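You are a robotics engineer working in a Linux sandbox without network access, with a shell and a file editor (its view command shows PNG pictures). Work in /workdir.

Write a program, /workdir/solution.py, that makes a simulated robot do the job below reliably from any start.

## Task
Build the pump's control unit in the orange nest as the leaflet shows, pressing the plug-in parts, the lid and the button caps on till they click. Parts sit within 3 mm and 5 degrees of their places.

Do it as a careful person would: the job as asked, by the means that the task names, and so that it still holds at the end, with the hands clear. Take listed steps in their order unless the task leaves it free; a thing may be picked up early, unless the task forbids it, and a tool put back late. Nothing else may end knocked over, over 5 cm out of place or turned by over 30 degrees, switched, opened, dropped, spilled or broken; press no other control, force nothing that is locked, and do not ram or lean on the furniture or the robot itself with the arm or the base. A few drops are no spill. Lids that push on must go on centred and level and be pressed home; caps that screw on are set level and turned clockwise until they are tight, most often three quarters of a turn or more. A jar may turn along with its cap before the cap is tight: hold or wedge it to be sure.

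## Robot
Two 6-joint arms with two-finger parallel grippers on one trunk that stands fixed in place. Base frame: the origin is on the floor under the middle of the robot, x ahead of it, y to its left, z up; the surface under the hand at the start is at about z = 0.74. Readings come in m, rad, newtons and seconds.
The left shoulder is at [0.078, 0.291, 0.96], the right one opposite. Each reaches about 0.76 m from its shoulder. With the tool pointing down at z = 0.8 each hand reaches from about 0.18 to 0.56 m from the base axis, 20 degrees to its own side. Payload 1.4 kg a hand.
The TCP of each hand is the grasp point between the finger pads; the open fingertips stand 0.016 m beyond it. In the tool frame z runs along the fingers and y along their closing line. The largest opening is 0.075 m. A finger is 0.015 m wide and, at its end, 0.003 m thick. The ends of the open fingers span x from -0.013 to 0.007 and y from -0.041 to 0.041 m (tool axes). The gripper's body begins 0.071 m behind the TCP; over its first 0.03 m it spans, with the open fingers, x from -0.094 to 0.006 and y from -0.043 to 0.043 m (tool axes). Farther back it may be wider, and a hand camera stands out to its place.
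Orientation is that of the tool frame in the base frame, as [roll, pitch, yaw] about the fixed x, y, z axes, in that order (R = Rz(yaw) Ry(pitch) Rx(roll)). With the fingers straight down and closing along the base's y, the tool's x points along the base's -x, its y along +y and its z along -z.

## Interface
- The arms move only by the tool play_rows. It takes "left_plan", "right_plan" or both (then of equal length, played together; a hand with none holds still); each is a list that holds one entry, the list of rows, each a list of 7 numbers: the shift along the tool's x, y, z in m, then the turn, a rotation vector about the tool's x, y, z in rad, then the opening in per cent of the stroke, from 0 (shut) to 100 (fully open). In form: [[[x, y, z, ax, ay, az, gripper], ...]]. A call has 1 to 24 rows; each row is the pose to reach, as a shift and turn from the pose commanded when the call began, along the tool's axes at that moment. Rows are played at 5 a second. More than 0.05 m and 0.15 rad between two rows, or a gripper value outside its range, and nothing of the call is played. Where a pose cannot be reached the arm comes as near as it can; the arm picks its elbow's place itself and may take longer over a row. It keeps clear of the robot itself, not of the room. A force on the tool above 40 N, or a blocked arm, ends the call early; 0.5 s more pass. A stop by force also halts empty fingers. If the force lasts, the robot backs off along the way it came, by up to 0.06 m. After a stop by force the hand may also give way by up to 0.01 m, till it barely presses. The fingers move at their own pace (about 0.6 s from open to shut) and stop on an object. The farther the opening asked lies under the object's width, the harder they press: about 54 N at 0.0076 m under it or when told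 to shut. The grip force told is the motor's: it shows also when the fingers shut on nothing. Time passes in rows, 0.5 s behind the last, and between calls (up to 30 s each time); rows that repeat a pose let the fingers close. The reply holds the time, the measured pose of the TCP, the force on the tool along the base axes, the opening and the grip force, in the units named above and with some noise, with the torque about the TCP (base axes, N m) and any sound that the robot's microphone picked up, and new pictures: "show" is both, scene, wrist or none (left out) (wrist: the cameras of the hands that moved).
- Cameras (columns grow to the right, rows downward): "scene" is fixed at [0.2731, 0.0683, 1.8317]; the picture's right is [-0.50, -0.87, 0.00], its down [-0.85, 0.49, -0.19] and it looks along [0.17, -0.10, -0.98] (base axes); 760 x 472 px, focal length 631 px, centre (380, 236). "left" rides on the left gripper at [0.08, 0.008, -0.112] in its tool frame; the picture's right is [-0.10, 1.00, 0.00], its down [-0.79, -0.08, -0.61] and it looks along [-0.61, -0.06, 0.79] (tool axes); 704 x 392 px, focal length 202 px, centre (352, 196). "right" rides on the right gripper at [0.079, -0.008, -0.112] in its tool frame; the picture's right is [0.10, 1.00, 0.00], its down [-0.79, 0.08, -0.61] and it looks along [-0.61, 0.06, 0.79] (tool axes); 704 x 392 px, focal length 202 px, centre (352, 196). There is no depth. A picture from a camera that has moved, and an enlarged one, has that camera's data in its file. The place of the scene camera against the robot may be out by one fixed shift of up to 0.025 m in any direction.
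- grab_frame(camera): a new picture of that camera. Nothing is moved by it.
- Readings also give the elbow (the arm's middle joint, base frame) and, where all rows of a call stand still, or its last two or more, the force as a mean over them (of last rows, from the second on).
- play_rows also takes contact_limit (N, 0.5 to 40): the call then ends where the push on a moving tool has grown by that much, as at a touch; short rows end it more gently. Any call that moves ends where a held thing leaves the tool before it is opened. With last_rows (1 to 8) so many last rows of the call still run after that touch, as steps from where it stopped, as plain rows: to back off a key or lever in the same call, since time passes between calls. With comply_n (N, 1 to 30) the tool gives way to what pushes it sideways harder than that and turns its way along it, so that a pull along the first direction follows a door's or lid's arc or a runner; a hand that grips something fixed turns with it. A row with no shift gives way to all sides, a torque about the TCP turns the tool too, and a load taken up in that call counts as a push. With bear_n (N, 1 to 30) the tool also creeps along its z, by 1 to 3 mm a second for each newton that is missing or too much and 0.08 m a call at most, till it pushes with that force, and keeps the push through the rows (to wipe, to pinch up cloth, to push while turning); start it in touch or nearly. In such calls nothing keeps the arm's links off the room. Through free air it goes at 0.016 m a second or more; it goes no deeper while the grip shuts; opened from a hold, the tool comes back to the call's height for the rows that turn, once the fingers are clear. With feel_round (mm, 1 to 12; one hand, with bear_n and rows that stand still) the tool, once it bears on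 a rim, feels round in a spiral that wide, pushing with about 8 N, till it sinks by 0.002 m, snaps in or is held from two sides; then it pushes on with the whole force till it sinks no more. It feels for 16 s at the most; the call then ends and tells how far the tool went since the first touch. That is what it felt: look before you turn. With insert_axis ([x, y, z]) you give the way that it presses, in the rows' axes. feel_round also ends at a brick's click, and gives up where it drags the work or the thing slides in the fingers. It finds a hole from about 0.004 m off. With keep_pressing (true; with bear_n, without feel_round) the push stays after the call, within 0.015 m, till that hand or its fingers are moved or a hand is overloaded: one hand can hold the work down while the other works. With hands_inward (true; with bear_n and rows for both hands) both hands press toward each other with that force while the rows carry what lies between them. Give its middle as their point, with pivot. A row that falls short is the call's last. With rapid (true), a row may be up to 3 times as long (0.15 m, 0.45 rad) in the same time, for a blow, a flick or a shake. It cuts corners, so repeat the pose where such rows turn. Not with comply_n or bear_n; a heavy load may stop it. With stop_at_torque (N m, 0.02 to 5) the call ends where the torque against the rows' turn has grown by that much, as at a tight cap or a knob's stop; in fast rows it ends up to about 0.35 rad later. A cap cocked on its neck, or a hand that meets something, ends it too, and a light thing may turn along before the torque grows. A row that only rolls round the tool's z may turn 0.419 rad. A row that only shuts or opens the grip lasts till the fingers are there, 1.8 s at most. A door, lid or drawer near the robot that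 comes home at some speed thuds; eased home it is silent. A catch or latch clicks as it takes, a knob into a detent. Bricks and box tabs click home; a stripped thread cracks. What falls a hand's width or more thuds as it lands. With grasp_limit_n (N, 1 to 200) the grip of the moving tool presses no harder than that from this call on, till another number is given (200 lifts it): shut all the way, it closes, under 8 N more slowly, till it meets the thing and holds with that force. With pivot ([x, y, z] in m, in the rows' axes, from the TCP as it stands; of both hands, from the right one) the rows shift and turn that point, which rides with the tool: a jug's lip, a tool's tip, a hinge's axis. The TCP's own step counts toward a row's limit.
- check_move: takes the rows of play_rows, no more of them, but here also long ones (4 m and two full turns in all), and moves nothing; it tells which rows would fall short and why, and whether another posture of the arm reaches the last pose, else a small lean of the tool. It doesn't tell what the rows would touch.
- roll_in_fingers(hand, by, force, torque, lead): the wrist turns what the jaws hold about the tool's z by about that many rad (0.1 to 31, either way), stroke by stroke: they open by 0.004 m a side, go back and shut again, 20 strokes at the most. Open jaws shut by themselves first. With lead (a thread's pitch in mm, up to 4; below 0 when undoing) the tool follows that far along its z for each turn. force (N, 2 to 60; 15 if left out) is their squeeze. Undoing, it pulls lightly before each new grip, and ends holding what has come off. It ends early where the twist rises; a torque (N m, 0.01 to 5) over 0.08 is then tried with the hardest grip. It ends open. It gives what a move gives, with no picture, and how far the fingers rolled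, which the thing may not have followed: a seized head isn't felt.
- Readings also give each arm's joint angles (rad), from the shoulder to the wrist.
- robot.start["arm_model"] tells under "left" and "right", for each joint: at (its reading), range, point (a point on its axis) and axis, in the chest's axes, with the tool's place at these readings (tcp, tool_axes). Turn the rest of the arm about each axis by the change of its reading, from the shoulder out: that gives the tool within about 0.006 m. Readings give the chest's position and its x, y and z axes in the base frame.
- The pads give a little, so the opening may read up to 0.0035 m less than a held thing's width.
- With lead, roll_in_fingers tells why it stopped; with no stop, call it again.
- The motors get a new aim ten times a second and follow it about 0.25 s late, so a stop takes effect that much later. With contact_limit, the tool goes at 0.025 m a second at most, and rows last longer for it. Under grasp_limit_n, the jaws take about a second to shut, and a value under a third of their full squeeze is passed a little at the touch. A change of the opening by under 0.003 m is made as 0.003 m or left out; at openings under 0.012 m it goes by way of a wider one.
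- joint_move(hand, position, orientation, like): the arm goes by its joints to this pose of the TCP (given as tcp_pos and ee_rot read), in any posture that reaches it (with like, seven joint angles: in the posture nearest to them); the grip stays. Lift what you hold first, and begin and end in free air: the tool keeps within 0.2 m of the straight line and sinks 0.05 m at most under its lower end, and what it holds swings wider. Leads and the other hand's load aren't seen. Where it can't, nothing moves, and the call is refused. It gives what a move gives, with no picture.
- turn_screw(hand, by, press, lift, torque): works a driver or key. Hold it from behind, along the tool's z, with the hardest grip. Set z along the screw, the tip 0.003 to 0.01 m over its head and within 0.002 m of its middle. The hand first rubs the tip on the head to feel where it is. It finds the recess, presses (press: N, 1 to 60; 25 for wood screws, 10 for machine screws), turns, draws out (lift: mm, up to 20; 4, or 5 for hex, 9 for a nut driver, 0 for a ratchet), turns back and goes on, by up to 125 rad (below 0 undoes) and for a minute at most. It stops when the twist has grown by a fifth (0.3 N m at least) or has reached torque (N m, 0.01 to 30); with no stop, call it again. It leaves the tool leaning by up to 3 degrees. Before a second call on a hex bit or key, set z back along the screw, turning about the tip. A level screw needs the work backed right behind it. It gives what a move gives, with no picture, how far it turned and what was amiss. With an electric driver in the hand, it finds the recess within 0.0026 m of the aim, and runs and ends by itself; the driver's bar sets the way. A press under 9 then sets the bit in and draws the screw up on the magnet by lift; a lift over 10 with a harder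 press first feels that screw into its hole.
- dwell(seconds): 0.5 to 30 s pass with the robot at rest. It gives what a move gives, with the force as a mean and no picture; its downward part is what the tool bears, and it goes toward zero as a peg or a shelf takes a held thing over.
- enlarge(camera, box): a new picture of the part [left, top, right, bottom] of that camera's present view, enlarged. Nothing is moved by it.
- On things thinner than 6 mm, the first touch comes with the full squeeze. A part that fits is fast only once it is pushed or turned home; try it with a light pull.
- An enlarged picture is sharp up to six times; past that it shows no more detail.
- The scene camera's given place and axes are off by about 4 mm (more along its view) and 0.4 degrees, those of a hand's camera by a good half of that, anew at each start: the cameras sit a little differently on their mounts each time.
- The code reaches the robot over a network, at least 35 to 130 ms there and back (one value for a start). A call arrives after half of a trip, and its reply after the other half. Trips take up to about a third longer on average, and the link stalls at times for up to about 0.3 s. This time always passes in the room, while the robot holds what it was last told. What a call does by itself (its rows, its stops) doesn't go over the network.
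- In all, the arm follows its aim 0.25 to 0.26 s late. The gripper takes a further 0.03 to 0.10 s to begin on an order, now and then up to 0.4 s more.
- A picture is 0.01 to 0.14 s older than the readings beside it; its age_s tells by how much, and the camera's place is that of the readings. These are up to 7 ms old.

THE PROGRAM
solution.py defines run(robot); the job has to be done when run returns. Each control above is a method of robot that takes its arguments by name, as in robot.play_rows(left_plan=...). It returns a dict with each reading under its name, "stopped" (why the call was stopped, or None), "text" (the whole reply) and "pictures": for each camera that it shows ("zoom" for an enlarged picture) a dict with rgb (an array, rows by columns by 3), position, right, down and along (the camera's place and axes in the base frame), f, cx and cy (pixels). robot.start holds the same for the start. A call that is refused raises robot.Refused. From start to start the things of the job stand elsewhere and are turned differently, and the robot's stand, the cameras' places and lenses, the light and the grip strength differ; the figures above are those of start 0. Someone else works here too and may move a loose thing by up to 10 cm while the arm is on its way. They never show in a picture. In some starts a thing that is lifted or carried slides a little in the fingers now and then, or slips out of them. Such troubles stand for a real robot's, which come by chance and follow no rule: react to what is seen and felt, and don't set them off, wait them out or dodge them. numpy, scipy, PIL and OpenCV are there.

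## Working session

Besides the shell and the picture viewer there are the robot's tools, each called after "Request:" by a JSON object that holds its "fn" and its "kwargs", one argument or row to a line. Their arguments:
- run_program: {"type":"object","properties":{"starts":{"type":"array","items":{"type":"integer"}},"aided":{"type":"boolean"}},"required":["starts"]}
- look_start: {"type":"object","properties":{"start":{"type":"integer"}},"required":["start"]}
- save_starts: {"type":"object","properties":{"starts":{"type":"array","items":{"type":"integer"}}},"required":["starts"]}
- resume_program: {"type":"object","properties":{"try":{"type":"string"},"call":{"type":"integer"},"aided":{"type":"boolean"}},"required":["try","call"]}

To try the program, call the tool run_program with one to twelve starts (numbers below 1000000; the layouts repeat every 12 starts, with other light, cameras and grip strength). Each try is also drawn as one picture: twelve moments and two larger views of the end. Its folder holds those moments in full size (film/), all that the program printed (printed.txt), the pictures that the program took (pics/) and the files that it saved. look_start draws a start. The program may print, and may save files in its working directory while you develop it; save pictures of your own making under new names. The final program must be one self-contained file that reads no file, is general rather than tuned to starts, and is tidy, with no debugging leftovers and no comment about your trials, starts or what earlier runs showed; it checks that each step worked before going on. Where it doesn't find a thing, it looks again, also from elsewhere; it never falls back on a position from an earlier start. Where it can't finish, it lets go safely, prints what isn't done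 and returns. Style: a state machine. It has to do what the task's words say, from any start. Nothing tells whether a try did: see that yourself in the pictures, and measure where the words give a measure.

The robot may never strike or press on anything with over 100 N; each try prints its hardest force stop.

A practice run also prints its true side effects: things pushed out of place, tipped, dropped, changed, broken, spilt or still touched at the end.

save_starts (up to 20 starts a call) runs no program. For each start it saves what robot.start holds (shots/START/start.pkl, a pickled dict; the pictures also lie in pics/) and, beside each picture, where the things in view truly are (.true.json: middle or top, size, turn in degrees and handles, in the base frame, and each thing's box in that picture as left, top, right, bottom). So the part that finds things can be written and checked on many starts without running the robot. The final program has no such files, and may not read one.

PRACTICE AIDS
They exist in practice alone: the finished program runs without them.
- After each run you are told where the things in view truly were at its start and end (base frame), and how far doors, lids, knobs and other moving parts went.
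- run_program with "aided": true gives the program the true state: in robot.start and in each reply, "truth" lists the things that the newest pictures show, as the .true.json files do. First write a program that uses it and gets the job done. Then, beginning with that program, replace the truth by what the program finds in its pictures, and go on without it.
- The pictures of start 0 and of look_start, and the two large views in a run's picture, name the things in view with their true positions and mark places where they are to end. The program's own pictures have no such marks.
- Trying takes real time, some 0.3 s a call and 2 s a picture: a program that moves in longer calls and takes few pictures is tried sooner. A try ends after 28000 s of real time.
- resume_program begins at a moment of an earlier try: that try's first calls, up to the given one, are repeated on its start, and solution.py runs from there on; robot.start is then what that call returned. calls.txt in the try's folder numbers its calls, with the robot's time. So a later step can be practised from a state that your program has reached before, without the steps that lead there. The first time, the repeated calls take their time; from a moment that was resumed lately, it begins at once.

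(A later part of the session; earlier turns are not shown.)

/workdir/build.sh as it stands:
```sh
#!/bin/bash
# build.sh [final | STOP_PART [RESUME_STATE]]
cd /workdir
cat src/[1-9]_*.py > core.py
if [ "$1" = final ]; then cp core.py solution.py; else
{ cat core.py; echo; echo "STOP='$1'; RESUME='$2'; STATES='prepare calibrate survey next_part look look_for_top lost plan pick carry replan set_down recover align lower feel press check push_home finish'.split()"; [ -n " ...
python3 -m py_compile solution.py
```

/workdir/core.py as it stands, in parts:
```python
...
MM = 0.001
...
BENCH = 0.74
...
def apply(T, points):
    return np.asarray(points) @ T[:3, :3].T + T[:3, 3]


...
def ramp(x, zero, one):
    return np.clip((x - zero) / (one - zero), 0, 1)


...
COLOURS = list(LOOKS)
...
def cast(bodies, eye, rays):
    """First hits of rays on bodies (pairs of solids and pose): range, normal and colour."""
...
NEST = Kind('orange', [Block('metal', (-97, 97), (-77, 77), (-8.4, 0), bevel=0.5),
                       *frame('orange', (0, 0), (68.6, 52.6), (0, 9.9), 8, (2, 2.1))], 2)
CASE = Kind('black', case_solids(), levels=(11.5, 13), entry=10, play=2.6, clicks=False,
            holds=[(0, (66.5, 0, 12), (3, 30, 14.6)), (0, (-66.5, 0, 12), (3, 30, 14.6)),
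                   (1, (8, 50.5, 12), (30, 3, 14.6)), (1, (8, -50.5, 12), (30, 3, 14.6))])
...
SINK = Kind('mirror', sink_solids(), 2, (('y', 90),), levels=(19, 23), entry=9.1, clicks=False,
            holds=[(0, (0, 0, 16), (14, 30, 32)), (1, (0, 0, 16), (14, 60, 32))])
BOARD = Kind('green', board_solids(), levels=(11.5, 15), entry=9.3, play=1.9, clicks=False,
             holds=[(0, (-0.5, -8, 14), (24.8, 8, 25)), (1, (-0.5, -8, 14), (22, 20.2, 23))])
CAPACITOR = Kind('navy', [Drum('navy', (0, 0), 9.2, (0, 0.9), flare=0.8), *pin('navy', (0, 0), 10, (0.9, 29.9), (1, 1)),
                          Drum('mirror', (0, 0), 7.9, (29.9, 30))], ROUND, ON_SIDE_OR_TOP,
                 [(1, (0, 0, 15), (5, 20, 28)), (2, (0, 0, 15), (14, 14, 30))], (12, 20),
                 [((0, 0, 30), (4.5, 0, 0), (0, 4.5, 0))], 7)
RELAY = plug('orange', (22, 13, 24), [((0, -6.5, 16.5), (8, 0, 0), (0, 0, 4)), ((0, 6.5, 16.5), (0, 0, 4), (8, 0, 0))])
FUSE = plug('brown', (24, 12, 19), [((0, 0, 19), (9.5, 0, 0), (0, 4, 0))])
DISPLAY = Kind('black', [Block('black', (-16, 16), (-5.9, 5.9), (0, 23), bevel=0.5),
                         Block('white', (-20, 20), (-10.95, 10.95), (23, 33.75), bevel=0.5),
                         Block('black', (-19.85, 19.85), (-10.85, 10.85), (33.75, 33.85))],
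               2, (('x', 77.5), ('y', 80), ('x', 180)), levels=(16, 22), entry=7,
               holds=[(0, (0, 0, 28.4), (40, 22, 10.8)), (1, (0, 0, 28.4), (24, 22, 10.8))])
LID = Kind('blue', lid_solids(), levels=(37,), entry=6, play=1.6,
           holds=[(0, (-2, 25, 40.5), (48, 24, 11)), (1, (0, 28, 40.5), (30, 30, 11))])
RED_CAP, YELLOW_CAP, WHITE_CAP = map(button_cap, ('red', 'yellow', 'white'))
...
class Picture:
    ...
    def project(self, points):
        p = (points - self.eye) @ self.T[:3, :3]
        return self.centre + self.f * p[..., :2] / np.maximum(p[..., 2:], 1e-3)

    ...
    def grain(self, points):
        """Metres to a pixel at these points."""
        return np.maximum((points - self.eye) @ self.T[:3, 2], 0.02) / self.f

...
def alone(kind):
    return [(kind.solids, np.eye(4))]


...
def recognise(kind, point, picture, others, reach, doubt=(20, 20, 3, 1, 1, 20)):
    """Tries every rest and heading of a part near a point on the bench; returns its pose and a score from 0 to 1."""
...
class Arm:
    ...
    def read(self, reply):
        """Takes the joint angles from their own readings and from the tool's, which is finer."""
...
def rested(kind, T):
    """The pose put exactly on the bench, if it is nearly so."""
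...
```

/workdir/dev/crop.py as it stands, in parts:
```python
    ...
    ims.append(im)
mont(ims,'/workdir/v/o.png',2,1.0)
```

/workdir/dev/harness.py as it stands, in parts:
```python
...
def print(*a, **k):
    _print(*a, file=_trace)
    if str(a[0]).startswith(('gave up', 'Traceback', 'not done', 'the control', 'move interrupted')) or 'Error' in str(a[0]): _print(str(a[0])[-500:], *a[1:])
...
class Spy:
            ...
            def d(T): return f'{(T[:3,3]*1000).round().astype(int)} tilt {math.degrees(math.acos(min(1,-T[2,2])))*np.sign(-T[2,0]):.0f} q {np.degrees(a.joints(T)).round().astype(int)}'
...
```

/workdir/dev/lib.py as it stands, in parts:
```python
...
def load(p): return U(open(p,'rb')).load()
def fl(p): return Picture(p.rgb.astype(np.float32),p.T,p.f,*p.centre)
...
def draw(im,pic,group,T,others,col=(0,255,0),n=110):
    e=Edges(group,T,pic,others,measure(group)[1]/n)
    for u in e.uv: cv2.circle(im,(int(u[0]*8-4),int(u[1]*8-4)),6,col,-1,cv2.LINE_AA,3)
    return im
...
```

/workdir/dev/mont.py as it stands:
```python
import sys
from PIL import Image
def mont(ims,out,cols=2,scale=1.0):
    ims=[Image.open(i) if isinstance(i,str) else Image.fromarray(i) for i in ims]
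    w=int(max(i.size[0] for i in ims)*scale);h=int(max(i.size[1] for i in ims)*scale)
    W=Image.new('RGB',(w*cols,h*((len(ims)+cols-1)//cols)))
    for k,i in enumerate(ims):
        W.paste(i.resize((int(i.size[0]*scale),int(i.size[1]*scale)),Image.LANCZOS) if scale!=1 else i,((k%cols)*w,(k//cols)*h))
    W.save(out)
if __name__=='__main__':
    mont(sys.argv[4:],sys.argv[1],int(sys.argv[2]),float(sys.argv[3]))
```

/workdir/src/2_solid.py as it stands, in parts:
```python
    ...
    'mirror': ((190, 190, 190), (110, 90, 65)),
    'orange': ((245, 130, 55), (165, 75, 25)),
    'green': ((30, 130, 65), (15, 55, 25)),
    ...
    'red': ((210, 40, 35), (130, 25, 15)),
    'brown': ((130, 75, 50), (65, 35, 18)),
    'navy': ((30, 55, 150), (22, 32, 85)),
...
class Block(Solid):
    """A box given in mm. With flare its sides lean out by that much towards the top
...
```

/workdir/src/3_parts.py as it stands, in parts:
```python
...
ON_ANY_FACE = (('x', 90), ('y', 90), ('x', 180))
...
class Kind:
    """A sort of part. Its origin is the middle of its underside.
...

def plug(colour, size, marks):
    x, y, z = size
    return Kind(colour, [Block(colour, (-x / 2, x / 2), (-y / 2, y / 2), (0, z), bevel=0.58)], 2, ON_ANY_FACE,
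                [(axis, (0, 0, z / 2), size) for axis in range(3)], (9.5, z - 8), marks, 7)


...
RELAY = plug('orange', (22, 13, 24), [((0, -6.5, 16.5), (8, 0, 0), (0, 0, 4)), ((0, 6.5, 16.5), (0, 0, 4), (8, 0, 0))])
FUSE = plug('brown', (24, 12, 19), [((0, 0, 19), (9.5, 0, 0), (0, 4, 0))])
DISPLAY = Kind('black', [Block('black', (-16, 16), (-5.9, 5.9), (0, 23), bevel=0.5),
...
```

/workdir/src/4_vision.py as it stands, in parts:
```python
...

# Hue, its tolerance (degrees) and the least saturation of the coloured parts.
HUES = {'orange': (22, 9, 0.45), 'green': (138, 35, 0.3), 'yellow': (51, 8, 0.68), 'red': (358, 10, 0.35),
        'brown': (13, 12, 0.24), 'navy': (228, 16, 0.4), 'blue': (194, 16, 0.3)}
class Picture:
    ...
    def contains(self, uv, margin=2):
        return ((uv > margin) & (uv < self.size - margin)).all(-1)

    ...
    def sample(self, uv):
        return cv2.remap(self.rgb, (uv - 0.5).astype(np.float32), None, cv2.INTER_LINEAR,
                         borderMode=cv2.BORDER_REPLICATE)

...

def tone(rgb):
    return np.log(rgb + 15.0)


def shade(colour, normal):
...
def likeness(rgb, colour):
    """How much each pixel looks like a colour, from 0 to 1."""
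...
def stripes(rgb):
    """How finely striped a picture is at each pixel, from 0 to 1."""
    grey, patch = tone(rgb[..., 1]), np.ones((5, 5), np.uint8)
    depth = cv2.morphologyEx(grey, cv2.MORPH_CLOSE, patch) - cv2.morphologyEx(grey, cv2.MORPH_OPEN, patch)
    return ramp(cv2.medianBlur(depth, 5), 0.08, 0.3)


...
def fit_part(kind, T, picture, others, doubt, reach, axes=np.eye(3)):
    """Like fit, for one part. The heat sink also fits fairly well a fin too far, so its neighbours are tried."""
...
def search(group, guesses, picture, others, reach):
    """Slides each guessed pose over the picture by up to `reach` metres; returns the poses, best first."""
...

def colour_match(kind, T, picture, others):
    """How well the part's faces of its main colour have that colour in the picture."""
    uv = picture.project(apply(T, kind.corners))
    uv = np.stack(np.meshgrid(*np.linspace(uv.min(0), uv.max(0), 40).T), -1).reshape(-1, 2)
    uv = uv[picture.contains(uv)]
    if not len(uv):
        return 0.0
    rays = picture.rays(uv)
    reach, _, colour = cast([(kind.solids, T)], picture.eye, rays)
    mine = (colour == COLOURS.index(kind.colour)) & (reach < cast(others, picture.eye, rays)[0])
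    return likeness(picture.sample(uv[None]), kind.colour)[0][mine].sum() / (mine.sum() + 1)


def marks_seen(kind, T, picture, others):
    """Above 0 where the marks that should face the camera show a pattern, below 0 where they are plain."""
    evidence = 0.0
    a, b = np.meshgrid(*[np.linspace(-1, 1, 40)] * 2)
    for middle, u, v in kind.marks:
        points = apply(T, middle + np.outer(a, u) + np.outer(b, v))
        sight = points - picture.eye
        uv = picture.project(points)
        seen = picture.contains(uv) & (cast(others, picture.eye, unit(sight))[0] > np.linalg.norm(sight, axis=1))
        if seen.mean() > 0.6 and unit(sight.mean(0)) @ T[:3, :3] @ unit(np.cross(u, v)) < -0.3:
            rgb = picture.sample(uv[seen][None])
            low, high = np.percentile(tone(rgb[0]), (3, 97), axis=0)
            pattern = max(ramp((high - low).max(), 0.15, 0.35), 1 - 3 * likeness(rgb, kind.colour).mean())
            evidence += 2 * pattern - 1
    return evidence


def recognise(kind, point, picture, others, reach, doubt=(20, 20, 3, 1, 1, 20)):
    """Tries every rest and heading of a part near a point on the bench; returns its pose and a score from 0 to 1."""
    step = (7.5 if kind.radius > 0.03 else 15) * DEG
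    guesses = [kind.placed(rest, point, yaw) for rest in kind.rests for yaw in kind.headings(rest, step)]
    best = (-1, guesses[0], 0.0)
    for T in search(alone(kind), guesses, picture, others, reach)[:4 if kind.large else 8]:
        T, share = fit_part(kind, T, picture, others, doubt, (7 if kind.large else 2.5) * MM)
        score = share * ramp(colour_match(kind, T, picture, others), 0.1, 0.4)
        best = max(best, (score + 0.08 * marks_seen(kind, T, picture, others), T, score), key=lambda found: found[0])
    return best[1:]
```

Request:
{"fn": "run_program", "kwargs": {
  "starts": [12,13,14,15,16,17,18,19,20,21,22,23],
  "aided": true
}}

```text
start 12: the program ran to its end; ended at 180 s after 88 calls; force stops 0; side effects: none; picture: runs/019_start12/film.png
truly, at the start (base frame, m): black case middle [0.447, 0.318, 0.75], turned -103.0 degrees; heat sink middle [0.633, 0.463, 0.756], turned 100.0 degrees; circuit board middle [0.631, 0.285, 0.754], turned -40.0 degrees; capacitor middle [0.387, 0.017, 0.75], turned -155.0 degrees; relay middle [0.475, -0.042, 0.746], turned -124.0 degrees; fuse carrier middle [0.74, -0.192, 0.746], turned 107.0 degrees; number display middle [0.419, -0.114, 0.749], turned 140.0 degrees; blue lid middle [0.607, -0.127, 0.763], turned 64.0 degrees; red button cap middle [0.33, 0.02, 0.746], turned -21.0 degrees; yellow button cap middle [0.638, 0.036, 0.746], turned 165.0 degrees; white button cap middle [0.425, -0.252, 0.746], turned -120.0 degrees; white button cap middle [0.447, -0.31, 0.746], turned -106.0 degrees
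truly, at the end (base frame, m): black case middle [0.447, 0.318, 0.75], turned -103.0 degrees; heat sink middle [0.633, 0.463, 0.756], turned 100.0 degrees; circuit board middle [0.631, 0.285, 0.754], turned -40.0 degrees; capacitor middle [0.387, 0.017, 0.75], turned -155.0 degrees; relay middle [0.475, -0.042, 0.746], turned -124.0 degrees; fuse carrier middle [0.74, -0.192, 0.746], turned 107.0 degrees; number display middle [0.419, -0.114, 0.749], turned 140.0 degrees; blue lid middle [0.607, -0.127, 0.763], turned 64.0 degrees; red button cap middle [0.33, 0.02, 0.746], turned -21.0 degrees; yellow button cap middle [0.638, 0.036, 0.746], turned 165.0 degrees; white button cap middle [0.425, -0.252, 0.746], turned -120.0 degrees; white button cap middle [0.447, -0.31, 0.746], turned -106.0 degrees; capacitor carton middle [0.84, 0.63, 0.8], turned -86.0 degrees; leaflet middle [0.829, 0.093, 0.873], turned -88.0 degrees
gave up: end

start 13: the program ran to its end; ended at 166 s after 87 calls; force stops 0; side effects: none; picture: runs/019_start13/film.png
truly, at the start (base frame, m): black case middle [0.549, 0.215, 0.75], turned -170.0 degrees; heat sink middle [0.674, 0.196, 0.756], turned -16.0 degrees; circuit board middle [0.578, 0.409, 0.754], turned -115.0 degrees; capacitor middle [0.382, 0.187, 0.75], turned -39.0 degrees; relay middle [0.38, -0.017, 0.746], turned -121.0 degrees; fuse carrier middle [0.574, -0.42, 0.746], turned -159.0 degrees; number display middle [0.329, -0.338, 0.749], turned 9.0 degrees; blue lid middle [0.618, -0.184, 0.763], turned 42.0 degrees; red button cap middle [0.332, 0.022, 0.746], turned -146.0 degrees; yellow button cap middle [0.327, -0.088, 0.746], turned 179.0 degrees; white button cap middle [0.401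, -0.106, 0.746], turned -23.0 degrees; white button cap middle [0.511, -0.408, 0.746], turned -164.0 degrees
truly, at the end (base frame, m): black case middle [0.549, 0.215, 0.75], turned -170.0 degrees; heat sink middle [0.674, 0.196, 0.756], turned -16.0 degrees; circuit board middle [0.578, 0.409, 0.754], turned -115.0 degrees; capacitor middle [0.382, 0.187, 0.75], turned -39.0 degrees; relay middle [0.38, -0.017, 0.746], turned -121.0 degrees; fuse carrier middle [0.574, -0.42, 0.746], turned -159.0 degrees; number display middle [0.329, -0.338, 0.749], turned 9.0 degrees; blue lid middle [0.618, -0.184, 0.763], turned 42.0 degrees; red button cap middle [0.332, 0.022, 0.746], turned -146.0 degrees; yellow button cap middle [0.327, -0.088, 0.746], turned 179.0 degrees; white button cap middle [0.401, -0.106, 0.746], turned -23.0 degrees; white button cap middle [0.511, -0.408, 0.746], turned -164.0 degrees; capacitor carton middle [0.84, 0.58, 0.8], turned -86.0 degrees
gave up: end

start 14: the program ran to its end; ended at 163 s after 84 calls; force stops 0; side effects: none; picture: runs/019_start14/film.png
truly, at the start (base frame, m): black case middle [0.371, 0.178, 0.75], turned 32.0 degrees; heat sink middle [0.604, 0.142, 0.756], turned 25.0 degrees; circuit board middle [0.568, 0.247, 0.754], turned -165.0 degrees; capacitor middle [0.306, -0.282, 0.75], turned 76.0 degrees; relay middle [0.361, -0.397, 0.746], turned 145.0 degrees; fuse carrier middle [0.439, -0.438, 0.746], turned -12.0 degrees; number display middle [0.239, -0.108, 0.749], turned -114.0 degrees; blue lid middle [0.584, -0.218, 0.763], turned 105.0 degrees; red button cap middle [0.607, -0.456, 0.746], turned -14.0 degrees; yellow button cap middle [0.456, -0.261, 0.746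], turned 115.0 degrees; white button cap middle [0.262, -0.201, 0.746], turned -171.0 degrees; white button cap middle [0.342, -0.138, 0.746], turned 176.0 degrees
truly, at the end (base frame, m): black case middle [0.371, 0.178, 0.75], turned 32.0 degrees; heat sink middle [0.604, 0.142, 0.756], turned 25.0 degrees; circuit board middle [0.568, 0.247, 0.754], turned -165.0 degrees; capacitor middle [0.306, -0.282, 0.75], turned 76.0 degrees; relay middle [0.361, -0.397, 0.746], turned 145.0 degrees; fuse carrier middle [0.439, -0.438, 0.746], turned -12.0 degrees; number display middle [0.239, -0.108, 0.749], turned -114.0 degrees; blue lid middle [0.584, -0.218, 0.763], turned 105.0 degrees; red button cap middle [0.607, -0.456, 0.746], turned -14.0 degrees; yellow button cap middle [0.456, -0.261, 0.746], turned 115.0 degrees; white button cap middle [0.262, -0.201, 0.746], turned -171.0 degrees; white button cap middle [0.342, -0.138, 0.746], turned 176.0 degrees; leaflet middle [0.775, 0.034, 0.873], turned -90.0 degrees
gave up: end

start 15: the program ran to its end; ended at 176 s after 89 calls; force stops 0; side effects: none; picture: runs/019_start15/film.png
truly, at the start (base frame, m): black case middle [0.29, 0.307, 0.75], turned -119.0 degrees; heat sink middle [0.477, 0.483, 0.756], turned 155.0 degrees; circuit board middle [0.569, 0.283, 0.754], turned 19.0 degrees; capacitor middle [0.632, -0.285, 0.75], turned -42.0 degrees; relay middle [0.475, -0.034, 0.746], turned 90.0 degrees; fuse carrier middle [0.438, -0.117, 0.746], turned 101.0 degrees; number display middle [0.35, -0.125, 0.749], turned -70.0 degrees; blue lid middle [0.608, -0.159, 0.763], turned -88.0 degrees; red button cap middle [0.405, 0.037, 0.746], turned -48.0 degrees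; yellow button cap middle [0.467, -0.226, 0.746], turned -51.0 degrees; white button cap middle [0.591, -0.411, 0.746], turned -83.0 degrees; white button cap middle [0.518, -0.258, 0.746], turned 23.0 degrees
truly, at the end (base frame, m): black case middle [0.29, 0.307, 0.75], turned -119.0 degrees; heat sink middle [0.477, 0.483, 0.756], turned 155.0 degrees; circuit board middle [0.569, 0.283, 0.754], turned 19.0 degrees; capacitor middle [0.632, -0.285, 0.75], turned -42.0 degrees; relay middle [0.475, -0.034, 0.746], turned 90.0 degrees; fuse carrier middle [0.438, -0.117, 0.746], turned 101.0 degrees; number display middle [0.35, -0.125, 0.749], turned -70.0 degrees; blue lid middle [0.608, -0.159, 0.763], turned -88.0 degrees; red button cap middle [0.405, 0.037, 0.746], turned -48.0 degrees; yellow button cap middle [0.467, -0.226, 0.746], turned -51.0 degrees; white button cap middle [0.591, -0.411, 0.746], turned -83.0 degrees; white button cap middle [0.518, -0.258, 0.746], turned 23.0 degrees; capacitor carton middle [0.84, 0.63, 0.8], turned -86.0 degrees
gave up: end

start 16: the program ran to its end; ended at 181 s after 91 calls; force stops 0; side effects: none; picture: runs/019_start16/film.png
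truly, at the start (base frame, m): black case middle [0.313, 0.242, 0.75], turned 16.0 degrees; heat sink middle [0.606, 0.239, 0.756], turned 101.0 degrees; circuit board middle [0.629, 0.467, 0.754], turned 95.0 degrees; capacitor middle [0.646, 0.102, 0.75], turned -117.0 degrees; relay middle [0.518, -0.284, 0.746], turned 47.0 degrees; fuse carrier middle [0.354, -0.149, 0.746], turned 55.0 degrees; number display middle [0.409, -0.018, 0.749], turned -68.0 degrees; blue lid middle [0.558, -0.066, 0.763], turned 18.0 degrees; red button cap middle [0.292, -0.01, 0.746], turned 137.0 degrees; yellow button cap middle [0.496, -0.384, 0.746], turned -41.0 degrees; white button cap middle [0.735, -0.16, 0.746], turned 19.0 degrees; white button cap middle [0.497, -0.239, 0.746], turned 20.0 degrees
truly, at the end (base frame, m): black case middle [0.313, 0.242, 0.75], turned 16.0 degrees; heat sink middle [0.606, 0.239, 0.756], turned 101.0 degrees; circuit board middle [0.629, 0.467, 0.754], turned 95.0 degrees; capacitor middle [0.646, 0.102, 0.75], turned -117.0 degrees; relay middle [0.518, -0.284, 0.746], turned 47.0 degrees; fuse carrier middle [0.354, -0.149, 0.746], turned 55.0 degrees; number display middle [0.409, -0.018, 0.749], turned -68.0 degrees; blue lid middle [0.558, -0.066, 0.763], turned 18.0 degrees; red button cap middle [0.292, -0.01, 0.746], turned 137.0 degrees; yellow button cap middle [0.496, -0.384, 0.746], turned -41.0 degrees; white button cap middle [0.735, -0.16, 0.746], turned 19.0 degrees; white button cap middle [0.497, -0.239, 0.746], turned 20.0 degrees; capacitor carton middle [0.84, 0.63, 0.8], turned -86.0 degrees
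gave up: end

start 17: the program ran to its end; ended at 155 s after 84 calls; force stops 0; side effects: none; picture: runs/019_start17/film.png
truly, at the start (base frame, m): black case middle [0.485, 0.345, 0.75], turned 168.0 degrees; heat sink middle [0.422, 0.526, 0.756], turned -145.0 degrees; circuit board middle [0.68, 0.417, 0.754], turned 141.0 degrees; capacitor middle [0.425, 0.113, 0.75], turned -40.0 degrees; relay middle [0.445, 0.221, 0.746], turned 117.0 degrees; fuse carrier middle [0.439, 0.172, 0.746], turned -154.0 degrees; number display middle [0.525, -0.04, 0.749], turned 82.0 degrees; blue lid middle [0.656, -0.073, 0.763], turned 102.0 degrees; red button cap middle [0.442, -0.119, 0.746], turned -63.0 degrees; yellow button cap middle [0.456, -0.009, 0.746], turned 18.0 degrees; white button cap middle [0.344, -0.01, 0.746], turned 46.0 degrees; white button cap middle [0.361, 0.039, 0.746], turned -175.0 degrees
truly, at the end (base frame, m): black case middle [0.485, 0.345, 0.75], turned 168.0 degrees; heat sink middle [0.422, 0.526, 0.756], turned -145.0 degrees; circuit board middle [0.68, 0.417, 0.754], turned 141.0 degrees; capacitor middle [0.425, 0.113, 0.75], turned -40.0 degrees; relay middle [0.445, 0.221, 0.746], turned 117.0 degrees; fuse carrier middle [0.439, 0.172, 0.746], turned -154.0 degrees; number display middle [0.525, -0.04, 0.749], turned 82.0 degrees; blue lid middle [0.656, -0.073, 0.763], turned 102.0 degrees; red button cap middle [0.442, -0.119, 0.746], turned -63.0 degrees; yellow button cap middle [0.456, -0.009, 0.746], turned 18.0 degrees; white button cap middle [0.344, -0.01, 0.746], turned 46.0 degrees
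gave up: end

start 18: the program ran to its end; ended at 178 s after 85 calls; force stops 0; side effects: none; picture: runs/019_start18/film.png
truly, at the start (base frame, m): black case middle [0.389, 0.128, 0.75], turned -90.0 degrees; heat sink middle [0.636, 0.168, 0.756], turned -37.0 degrees; circuit board middle [0.417, 0.311, 0.754], turned 92.0 degrees; capacitor middle [0.4, -0.212, 0.75], turned 158.0 degrees; relay middle [0.272, -0.147, 0.746], turned -78.0 degrees; fuse carrier middle [0.314, -0.298, 0.746], turned -95.0 degrees; number display middle [0.371, -0.062, 0.749], turned 85.0 degrees; blue lid middle [0.567, -0.269, 0.763], turned -41.0 degrees; red button cap middle [0.639, -0.076, 0.746], turned 81.0 degrees; yellow button cap middle [0.413, -0.424, 0.746], turned -145.0 degrees; white button cap middle [0.533, -0.387, 0.746], turned -179.0 degrees; white button cap middle [0.597, -0.456, 0.746], turned 150.0 degrees
truly, at the end (base frame, m): black case middle [0.389, 0.128, 0.75], turned -90.0 degrees; heat sink middle [0.636, 0.168, 0.756], turned -37.0 degrees; circuit board middle [0.417, 0.311, 0.754], turned 92.0 degrees; capacitor middle [0.4, -0.212, 0.75], turned 158.0 degrees; relay middle [0.272, -0.147, 0.746], turned -78.0 degrees; fuse carrier middle [0.314, -0.298, 0.746], turned -95.0 degrees; number display middle [0.371, -0.062, 0.749], turned 85.0 degrees; blue lid middle [0.567, -0.269, 0.763], turned -41.0 degrees; red button cap middle [0.639, -0.076, 0.746], turned 81.0 degrees; yellow button cap middle [0.413, -0.424, 0.746], turned -145.0 degrees; white button cap middle [0.533, -0.387, 0.746], turned -179.0 degrees; white button cap middle [0.597, -0.456, 0.746], turned 150.0 degrees
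gave up: end

start 19: the program ran to its end; ended at 170 s after 87 calls; force stops 0; side effects: none; picture: runs/019_start19/film.png
truly, at the start (base frame, m): black case middle [0.497, 0.311, 0.75], turned 96.0 degrees; heat sink middle [0.301, 0.311, 0.756], turned 91.0 degrees; circuit board middle [0.624, 0.289, 0.754], turned 0.0 degrees; capacitor middle [0.311, -0.112, 0.75], turned -100.0 degrees; relay middle [0.449, -0.224, 0.746], turned 165.0 degrees; fuse carrier middle [0.632, 0.062, 0.746], turned 67.0 degrees; number display middle [0.693, -0.021, 0.749], turned 49.0 degrees; blue lid middle [0.579, -0.097, 0.763], turned -113.0 degrees; red button cap middle [0.522, -0.229, 0.746], turned -72.0 degrees; yellow button cap middle [0.583, -0.296, 0.746], turned -58.0 degrees; white button cap middle [0.365, 0.105, 0.746], turned 120.0 degrees; white button cap middle [0.449, -0.078, 0.746], turned 34.0 degrees
truly, at the end (base frame, m): black case middle [0.497, 0.311, 0.75], turned 96.0 degrees; heat sink middle [0.301, 0.311, 0.756], turned 91.0 degrees; circuit board middle [0.624, 0.289, 0.754], turned 0.0 degrees; relay middle [0.449, -0.224, 0.746], turned 165.0 degrees; fuse carrier middle [0.632, 0.062, 0.746], turned 67.0 degrees; number display middle [0.693, -0.021, 0.749], turned 49.0 degrees; blue lid middle [0.579, -0.097, 0.763], turned -113.0 degrees; red button cap middle [0.522, -0.229, 0.746], turned -72.0 degrees; yellow button cap middle [0.583, -0.296, 0.746], turned -58.0 degrees; white button cap middle [0.449, -0.078, 0.746], turned 34.0 degrees
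gave up: end

start 20: the program ran to its end; ended at 169 s after 87 calls; force stops 0; side effects: none; picture: runs/019_start20/film.png
truly, at the start (base frame, m): black case middle [0.412, 0.295, 0.75], turned -25.0 degrees; heat sink middle [0.537, 0.438, 0.756], turned 140.0 degrees; circuit board middle [0.661, 0.224, 0.754], turned 15.0 degrees; capacitor middle [0.397, -0.113, 0.75], turned 143.0 degrees; relay middle [0.399, -0.023, 0.746], turned 44.0 degrees; fuse carrier middle [0.371, -0.247, 0.746], turned 122.0 degrees; number display middle [0.69, -0.335, 0.749], turned 149.0 degrees; blue lid middle [0.595, -0.152, 0.763], turned 173.0 degrees; red button cap middle [0.454, -0.352, 0.746], turned 93.0 degrees; yellow button cap middle [0.537, -0.407, 0.746], turned 90.0 degrees; white button cap middle [0.319, -0.23, 0.746], turned 63.0 degrees; white button cap middle [0.46, -0.09, 0.746], turned -110.0 degrees
truly, at the end (base frame, m): black case middle [0.412, 0.295, 0.75], turned -25.0 degrees; heat sink middle [0.537, 0.438, 0.756], turned 140.0 degrees; circuit board middle [0.661, 0.224, 0.754], turned 15.0 degrees; capacitor middle [0.397, -0.113, 0.75], turned 143.0 degrees; relay middle [0.399, -0.023, 0.746], turned 44.0 degrees; fuse carrier middle [0.371, -0.247, 0.746], turned 122.0 degrees; number display middle [0.69, -0.335, 0.749], turned 149.0 degrees; blue lid middle [0.595, -0.152, 0.763], turned 173.0 degrees; red button cap middle [0.454, -0.352, 0.746], turned 93.0 degrees; yellow button cap middle [0.537, -0.407, 0.746], turned 90.0 degrees; white button cap middle [0.319, -0.23, 0.746], turned 63.0 degrees; white button cap middle [0.46, -0.09, 0.746], turned -110.0 degrees; capacitor carton middle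 [0.89, 0.58, 0.8], turned -86.0 degrees
gave up: end

start 21: the program ran to its end; ended at 173 s after 86 calls; force stops 0; side effects: none; picture: runs/019_start21/film.png
truly, at the start (base frame, m): black case middle [0.457, 0.551, 0.75], turned 80.0 degrees; heat sink middle [0.285, 0.307, 0.756], turned -34.0 degrees; circuit board middle [0.607, 0.391, 0.754], turned 83.0 degrees; capacitor middle [0.438, 0.265, 0.75], turned -99.0 degrees; relay middle [0.498, -0.304, 0.746], turned -123.0 degrees; fuse carrier middle [0.252, -0.145, 0.746], turned -73.0 degrees; number display middle [0.656, -0.126, 0.749], turned 97.0 degrees; blue lid middle [0.555, -0.067, 0.763], turned 95.0 degrees; red button cap middle [0.435, -0.127, 0.746], turned -32.0 degrees; yellow button cap middle [0.73, -0.163, 0.746], turned -20.0 degrees; white button cap middle [0.53, -0.219, 0.746], turned -4.0 degrees; white button cap middle [0.649, 0.092, 0.746], turned 85.0 degrees
truly, at the end (base frame, m): black case middle [0.457, 0.551, 0.75], turned 80.0 degrees; heat sink middle [0.285, 0.307, 0.756], turned -34.0 degrees; circuit board middle [0.607, 0.391, 0.754], turned 83.0 degrees; capacitor middle [0.438, 0.265, 0.75], turned -99.0 degrees; relay middle [0.498, -0.304, 0.746], turned -123.0 degrees; fuse carrier middle [0.252, -0.145, 0.746], turned -73.0 degrees; number display middle [0.656, -0.126, 0.749], turned 97.0 degrees; blue lid middle [0.555, -0.067, 0.763], turned 95.0 degrees; red button cap middle [0.435, -0.127, 0.746], turned -32.0 degrees; yellow button cap middle [0.73, -0.163, 0.746], turned -20.0 degrees; white button cap middle [0.53, -0.219, 0.746], turned -4.0 degrees; white button cap middle [0.649, 0.092, 0.746], turned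 85.0 degrees; capacitor carton middle [0.84, 0.68, 0.8], turned -86.0 degrees
gave up: end

start 22: the program ran to its end; ended at 187 s after 89 calls; force stops 0; side effects: none; picture: runs/019_start22/film.png
truly, at the start (base frame, m): black case middle [0.273, 0.223, 0.75], turned -58.0 degrees; heat sink middle [0.625, 0.314, 0.756], turned 114.0 degrees; circuit board middle [0.477, 0.449, 0.754], turned -172.0 degrees; capacitor middle [0.682, 0.116, 0.75], turned -162.0 degrees; relay middle [0.254, 0.014, 0.746], turned 167.0 degrees; fuse carrier middle [0.361, -0.1, 0.746], turned -77.0 degrees; number display middle [0.4, -0.042, 0.749], turned 8.0 degrees; blue lid middle [0.628, -0.172, 0.763], turned 99.0 degrees; red button cap middle [0.457, -0.154, 0.746], turned -152.0 degrees; yellow button cap middle [0.557, -0.377, 0.746], turned 148.0 degrees; white button cap middle [0.504, -0.074, 0.746], turned 106.0 degrees; white button cap middle [0.639, 0.036, 0.746], turned 42.0 degrees
truly, at the end (base frame, m): black case middle [0.273, 0.223, 0.75], turned -58.0 degrees; heat sink middle [0.625, 0.314, 0.756], turned 114.0 degrees; circuit board middle [0.477, 0.449, 0.754], turned -172.0 degrees; capacitor middle [0.682, 0.116, 0.75], turned -162.0 degrees; relay middle [0.254, 0.014, 0.746], turned 167.0 degrees; fuse carrier middle [0.361, -0.1, 0.746], turned -77.0 degrees; number display middle [0.4, -0.042, 0.749], turned 8.0 degrees; blue lid middle [0.628, -0.172, 0.763], turned 99.0 degrees; red button cap middle [0.457, -0.154, 0.746], turned -152.0 degrees; yellow button cap middle [0.557, -0.377, 0.746], turned 148.0 degrees; white button cap middle [0.504, -0.074, 0.746], turned 106.0 degrees; white button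 cap middle [0.639, 0.036, 0.746], turned 42.0 degrees; capacitor carton middle [0.84, 0.63, 0.8], turned -86.0 degrees
gave up: end

start 23: the program ran to its end; ended at 182 s after 88 calls; force stops 0; side effects: none; picture: runs/019_start23/film.png
truly, at the start (base frame, m): black case middle [0.527, 0.455, 0.75], turned -52.0 degrees; heat sink middle [0.61, 0.317, 0.756], turned -8.0 degrees; circuit board middle [0.65, 0.115, 0.754], turned -98.0 degrees; capacitor middle [0.364, 0.148, 0.75], turned 91.0 degrees; relay middle [0.343, 0.014, 0.746], turned 51.0 degrees; fuse carrier middle [0.559, -0.231, 0.746], turned 128.0 degrees; number display middle [0.411, -0.037, 0.749], turned 118.0 degrees; blue lid middle [0.626, -0.04, 0.763], turned -87.0 degrees; red button cap middle [0.405, 0.052, 0.746], turned 90.0 degrees; yellow button cap middle [0.455, -0.185, 0.746], turned -147.0 degrees; white button cap middle [0.672, -0.148, 0.746], turned 144.0 degrees; white button cap middle [0.404, -0.107, 0.746], turned 97.0 degrees
truly, at the end (base frame, m): black case middle [0.527, 0.455, 0.75], turned -52.0 degrees; heat sink middle [0.61, 0.317, 0.756], turned -8.0 degrees; circuit board middle [0.65, 0.115, 0.754], turned -98.0 degrees; capacitor middle [0.364, 0.148, 0.75], turned 91.0 degrees; relay middle [0.343, 0.014, 0.746], turned 51.0 degrees; fuse carrier middle [0.559, -0.231, 0.746], turned 128.0 degrees; number display middle [0.411, -0.037, 0.749], turned 118.0 degrees; blue lid middle [0.626, -0.04, 0.763], turned -87.0 degrees; red button cap middle [0.405, 0.052, 0.746], turned 90.0 degrees; yellow button cap middle [0.455, -0.185, 0.746], turned -147.0 degrees; white button cap middle [0.672, -0.148, 0.746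], turned 144.0 degrees; white button cap middle [0.404, -0.107, 0.746], turned 97.0 degrees; capacitor carton middle [0.84, 0.68, 0.8], turned -86.0 degrees
gave up: end
```

```bash
cd /workdir; grep -h "  nest" runs/019_*/trace.txt | cut -c1-120; cat > dev/t21.py <<'EOF'
from lib import *
import time,multiprocessing as mp
NAMES={'black case':CASE,'heat sink':SINK,'circuit board':BOARD,'capacitor':CAPACITOR,'relay':RELAY,'fuse carrier':FUSE,'number display':DISPLAY,'blue lid':LID,'red button cap':RED_CAP,'yellow button cap':YELLOW_CAP,'white button cap':WHITE_CAP}
D=[(s,)+r for s in range(12,24) for r in load(f'/workdir/runs/019_start{s}/close.pkl')]
def one(i):
    s,n,t,pic,fing,nest=D[i];k=NAMES[n];rng=np.random.default_rng(i)
    T,sc=recognise(k,np.r_[t['centre'][:2]+rng.normal(0,0.004,2),BENCH],fl(pic),[(fing[0],fing[1]),(NEST.solids,nest)],0.025)
    c=apply(T,(k.lo+k.hi)/2);tilt=math.degrees(math.acos(min(1,abs(T[2,2]))))
    c2=apply(rested(k,T),(k.lo+k.hi)/2)
    return i,T,sc,np.linalg.norm((c2-t['centre'])[:2])*1000,(c[2]-t['centre'][2])*1000,abs(tilt-min(t['tilt'],180-t['tilt']))
if __name__=='__main__':
    t0=time.time();want=sys.argv[1].split(',') if len(sys.argv)>1 else ['']
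    idx=[i for i,d in enumerate(D) if any(w in d[1] for w in want)]
    with mp.Pool(2) as p: R=p.map(one,idx)
    pickle.dump(R,open('/tmp/R.pkl','wb'))
    for n in NAMES:
        r=[x for x in R if D[x[0]][1]==n]
        if r: print(f'{n[:9]:9s} xy {np.median([x[3] for x in r]):.1f} dz {np.median([x[4] for x in r]):.1f}+-{np.std([x[4] for x in r]):.1f}',' '.join(f'{x[2]*100:.0f}'+(f'!{x[0]}' if x[3]>2.8 or x[5]>8 or abs(x[4])>3.5 else '') for x in r))
    print(round(time.time()-t0),'s')
EOF
cd dev; OMP_NUM_THREADS=1 python3 t21.py
```

```text
       nest [520.19 100.47 748.4 ] -89.9 14 rms [0.39 0.49 0.54] [0.22 0.25 0.13]
       nest [520.15  49.96 748.4 ] -90.0 14 rms [0.73 0.39 0.56] [0.23 0.17 0.14]
       nest [520.94  -0.07 748.4 ] -90.1 14 rms [0.45 0.59 0.49] [0.24 0.19 0.17]
       nest [519.75  99.92 748.4 ] -89.9 14 rms [0.45 0.45 0.41] [0.21 0.18 0.14]
       nest [520.09  99.45 748.4 ] -90.1 14 rms [0.56 0.51 0.59] [0.22 0.35 0.1 ]
       nest [569.07 150.23 748.4 ] -90.0 14 rms [0.35 0.49 0.45] [0.15 0.16 0.11]
       nest [519.69 -49.53 748.4 ] -90.1 14 rms [0.25 0.67 0.43] [0.17 0.16 0.12]
       nest [519.38 100.13 748.4 ] -90.0 14 rms [0.37 0.43 0.48] [0.14 0.16 0.09]
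       nest [570.83  50.48 748.4 ] -89.8 14 rms [0.48 0.41 0.58] [0.26 0.24 0.16]
       nest [519.98 150.21 748.4 ] -89.8 14 rms [0.72 0.48 0.41] [0.32 0.22 0.14]
       nest [521.06  99.16 748.4 ] -90.1 14 rms [0.55 0.32 0.56] [0.16 0.23 0.15]
       nest [519.93 149.22 748.4 ] -90.2 14 rms [0.57 0.55 0.66] [0.23 0.27 0.15]
black cas xy 1.6 dz 0.2+-0.7 82 72 79 80 55 70 80 54 56 80 78 50!143
heat sink xy 1.3 dz -1.1+-1.4 73!11 70!21 81 81 80 80 75 78 73 80 74 77
circuit b xy 1.5 dz -1.1+-0.7 76 64 73 71 67 68 6 66 69 73 71 64!140
capacitor xy 1.3 dz 0.9+-1.3 71 66 67 63 72 57 68 70 76 78 77 69
relay     xy 1.7 dz -0.3+-2.5 70 48!18 47!26 55 57 48 17 39 59 50 36!126 47
fuse carr xy 6.1 dz 2.0+-3.6 78 24!12 22!25 53!42 57 4!67 21!75 83 19!99 6!111 36!123 38!132
number di xy 1.2 dz -1.0+-4.9 57!4 47 69 55!41 70 64 74 84 36 72!113 72 60!137
blue lid  xy 1.7 dz -0.6+-0.8 82 78!15 75 81 80 78 77 78 79 75 82 77
red butto xy 1.3 dz 0.0+-0.2 72 70 77 67 66 72 74 71 90 69 65 69
yellow bu xy 1.8 dz -0.1+-0.9 77 45 85 91 53 58 57 53 42 76 81 35
white but xy 1.4 dz 0.0+-0.6 93 94 91 96 93 93 92 95 94 92 92 87 95 97 91 94 96 91 96 96 95 90 93!134 97
33 s
```

```bash
cd /workdir/dev; cat > t22.py <<'EOF'
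from t21 import *
R={r[0]:r for r in pickle.load(open('/tmp/R.pkl','rb'))}
ims=[]
sel=[int(a) for a in sys.argv[1].split(',')] if sys.argv[1][0].isdigit() and ',' in sys.argv[1] else [i for i in R if R[i][2]<float(sys.argv[1])]
for i in sel:
    s,n,t,pic,fing,nest=D[i];im=u8(pic);k=NAMES[n]
    if len(sys.argv)<3: draw(im,pic,alone(k),R[i][1],[fing],n=60)
    c=pic.project(np.array(t['centre']));h=int(k.radius*1.5/pic.grain(np.array(t['centre'])))
    im=cv2.resize(cv2.getRectSubPix(im,(2*h,2*h),tuple(map(float,c))),(280,280),interpolation=cv2.INTER_AREA)
    cv2.putText(im,f'{i} s{s} {R[i][2]:.2f}',(4,14),0,0.5,(255,255,255),1,cv2.LINE_AA);ims.append(im)
mont(ims,'/workdir/v/o.png',6,1.0)
EOF
python3 t22.py 0.49
```

```text
(no output)
```

View /workdir/v/o.png

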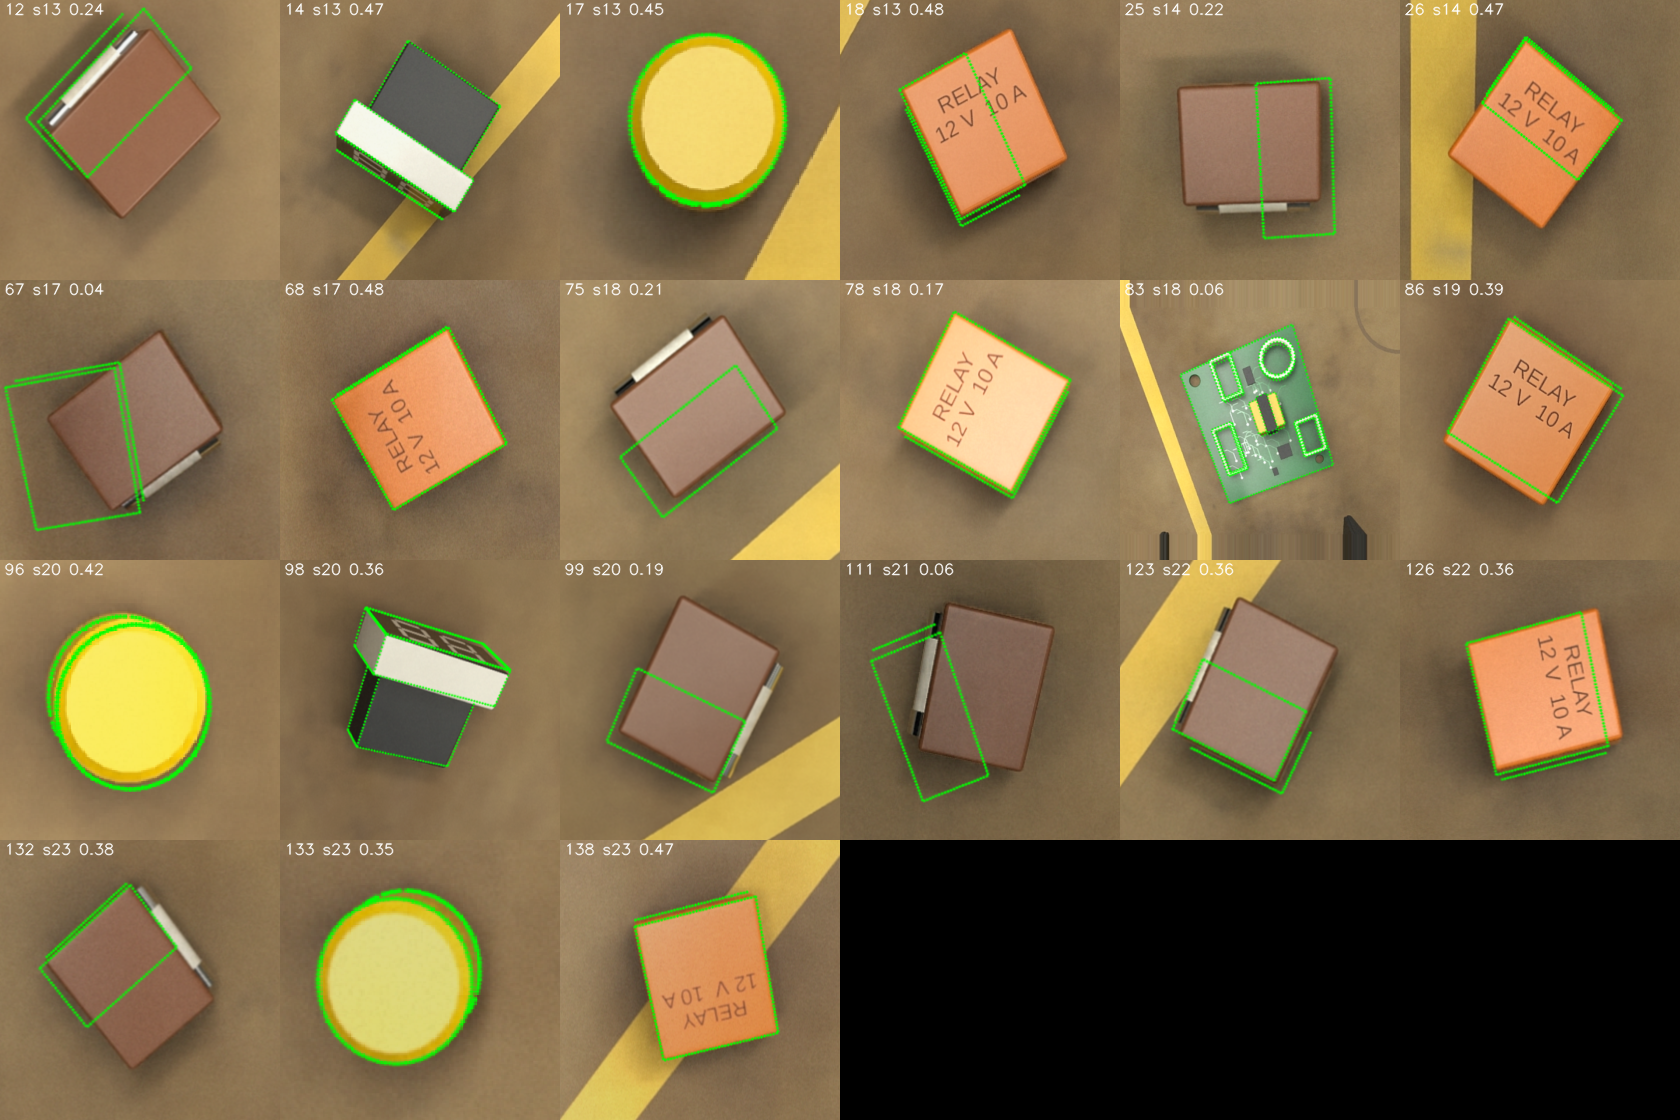

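```bash
cd /workdir; python3 - <<'EOF'
p='src/4_vision.py';s=open(p).read()
s=s.replace('''def tone(rgb):
    return np.log(rgb + 15.0)
''','''def tone(rgb):
    """Brightness, warmth and greenness. The last two count more, since shadows and glare change them less."""
    return np.log(rgb + 15.0) @ TONES
''')
s=s.replace('''
# Hue, its tolerance''','''TONES = np.array([(0.45, 0.45, 0.45), (1, 0, -1), (-1.4, 2.8, -1.4)], np.float32).T

# Hue, its tolerance''')
s=s.replace("grey, patch = tone(rgb[..., 1]), np.ones","grey, patch = np.log(rgb[..., 1] + 15), np.ones")
s=s.replace("np.percentile(tone(rgb[0]), (3, 97), axis=0)","np.percentile(np.log(rgb[0] + 15), (3, 97), axis=0)")
open(p,'w').write(s)
p='src/3_parts.py';s=open(p).read()
s=s.replace('''def plug(colour, size, marks):
    x, y, z = size
    return Kind(colour, [Block(colour, (-x / 2, x / 2), (-y / 2, y / 2), (0, z), bevel=0.58)], 2, ON_ANY_FACE,''','''def plug(colour, size, marks, more=()):
    x, y, z = size
    return Kind(colour, [Block(colour, (-x / 2, x / 2), (-y / 2, y / 2), (0, z), bevel=0.58), *more], 2, ON_ANY_FACE,''')
s=s.replace('''FUSE = plug('brown', (24, 12, 19), [((0, 0, 19), (9.5, 0, 0), (0, 4, 0))])''','''FUSE = plug('brown', (24, 12, 19), [((0, 0, 19), (9.5, 0, 0), (0, 4, 0))],
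            [Block('hidden', (-10, 10), (-2.4, 2.4), (19, 21), flare=(0, 0, -1, -1))])''')
open(p,'w').write(s)
p='src/2_solid.py';s=open(p).read()
s=s.replace("'brown': ((130, 75, 50), (65, 35, 18))","'brown': ((130, 85, 68), (65, 35, 18))").replace("'orange': ((245, 130, 55),","'orange': ((245, 140, 70),")
open(p,'w').write(s)
EOF
./build.sh; cd dev; OMP_NUM_THREADS=1 python3 t21.py
```

```text
black cas xy 1.6 dz 0.3+-0.7 86 74 82 85 59 75 83 57 58 82 82 66
heat sink xy 1.4 dz -1.1+-1.5 70!11 59!21 76 68 73 73 73 67 64 67 70 27
circuit b xy 1.5 dz -1.1+-0.7 74 60 68 69 67 68 5 64 66 72 64 63!140
capacitor xy 1.3 dz 0.4+-1.3 75 72 80 66 79 69 81 75 83 80 84 74
relay     xy 1.6 dz -0.7+-1.2 75 63 73 69 63 52 19 66 58 67 57 58
fuse carr xy 2.4 dz -0.3+-3.4 82 48!12 36!25 66 69 41!67 19!75 75 32!99 48!111 38!123 45
number di xy 1.1 dz 0.2+-3.6 60 50 65 66 67 67 68 82 37 68!113 72 49!137
blue lid  xy 1.7 dz -0.6+-0.8 81 76!15 73 81 81 76 77 77 79 74 80 77
red butto xy 1.3 dz -0.3+-0.3 90!7 89 81 71 94 75 78 88 97 94 89 64
yellow bu xy 1.9 dz -0.1+-1.0 83 53 88 92 62 68 59 73 78 80 93 47
white but xy 1.4 dz 0.1+-0.6 94 94 93 94 95 85 90 93 93 93 90 85 94 93 95 88 93 94 92 94 93 93 95!134 95
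32 s
```

```bash
cd /workdir; python3 - <<'EOF'
p='src/4_vision.py';s=open(p).read()
a=s.index("def colour_match");b=s.index("def marks_seen")
s=s[:a]+'''def colour_match(kind, T, picture, others):
    """How well the part's main colour fills its faces in the picture without spilling over the bench round them."""
    uv = picture.project(apply(T, kind.corners))
    low, high, border = uv.min(0), uv.max(0), 0.25 * np.ptp(uv, axis=0).max()
    uv = np.stack(np.meshgrid(*np.linspace(low - border, high + border, 40).T), -1).reshape(-1, 2)
    uv = uv[picture.contains(uv)]
    if not len(uv):
        return 0.0
    rays = picture.rays(uv)
    (reach, _, colour), blocked = cast([(kind.solids, T)], picture.eye, rays), cast(others, picture.eye, rays)[0]
    mine = (colour == COLOURS.index(kind.colour)) & (reach < blocked)
    like = likeness(picture.sample(uv[None]), kind.colour)[0]
    return like[mine].sum() / (mine.sum() + 1 + like[np.isinf(reach) & np.isinf(blocked)].sum())


'''+s[b:]
a=s.index("    best = (-1, guesses[0], 0.0)")
s=s[:a]+'''    found = search(alone(kind), guesses, picture, others, reach)[:4 if kind.large else 24]
    found = found[:5] + sorted(found[5:], key=lambda T: -colour_match(kind, T, picture, others))[:5]
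    best = (-1, guesses[0], 0.0)
    for T in found:
        T, share = fit_part(kind, T, picture, others, doubt, (7 if kind.large else 2.5) * MM)
        match = colour_match(kind, T, picture, others)
        merit = share + 0.4 * match + 0.08 * marks_seen(kind, T, picture, others)
        best = max(best, (merit, T, share * ramp(match, 0.1, 0.35)), key=lambda option: option[0])
    return best[1:]
'''
s=s.replace("'green': (138, 35, 0.3)","'green': (138, 35, 0.2)")
open(p,'w').write(s)
EOF
./build.sh; cd dev; OMP_NUM_THREADS=1 python3 t21.py; python3 t22.py 4,7,11,21,113,137,140,134,12,25,67,75,99,111,123,98,14,139
```

```text
black cas xy 1.6 dz 0.3+-0.7 86 74 82 85 59 75 83 57 58 82 82 66
heat sink xy 1.4 dz -1.1+-1.5 70!11 59!21 76 68 73 73 73 67 64 67 70 27
circuit b xy 1.5 dz -1.1+-0.7 74 60 68 69 67 68 47 64 66 72 64 63!140
capacitor xy 1.3 dz 0.4+-1.3 75 72 80 66 79 69 81 75 83 80 84 74
relay     xy 1.6 dz -0.7+-1.0 75 63 73 69 63 58 22 69 58 68 57 58
fuse carr xy 1.6 dz -1.2+-1.7 82 48!12 42 66 69 51 27!75 75 32!99 51 35!123 54
number di xy 0.9 dz 0.5+-1.8 70 50 65 66 67 67 68 82 37 68!113 72 54
blue lid  xy 1.7 dz -0.6+-0.8 81 76!15 73 81 81 76 77 77 79 74 80 77
red butto xy 1.3 dz -0.3+-0.3 90!7 89 81 71 94 75 78 88 97 94 89 64
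yellow bu xy 1.9 dz -0.1+-1.0 83 61 88 92 73 68 67 73 78 80 93 57
white but xy 1.4 dz 0.1+-0.6 94 94 93 94 95 85 90 93 93 93 90 85 94 93 95 88 93 94 92 94 93 93 95!134 95
32 s
```

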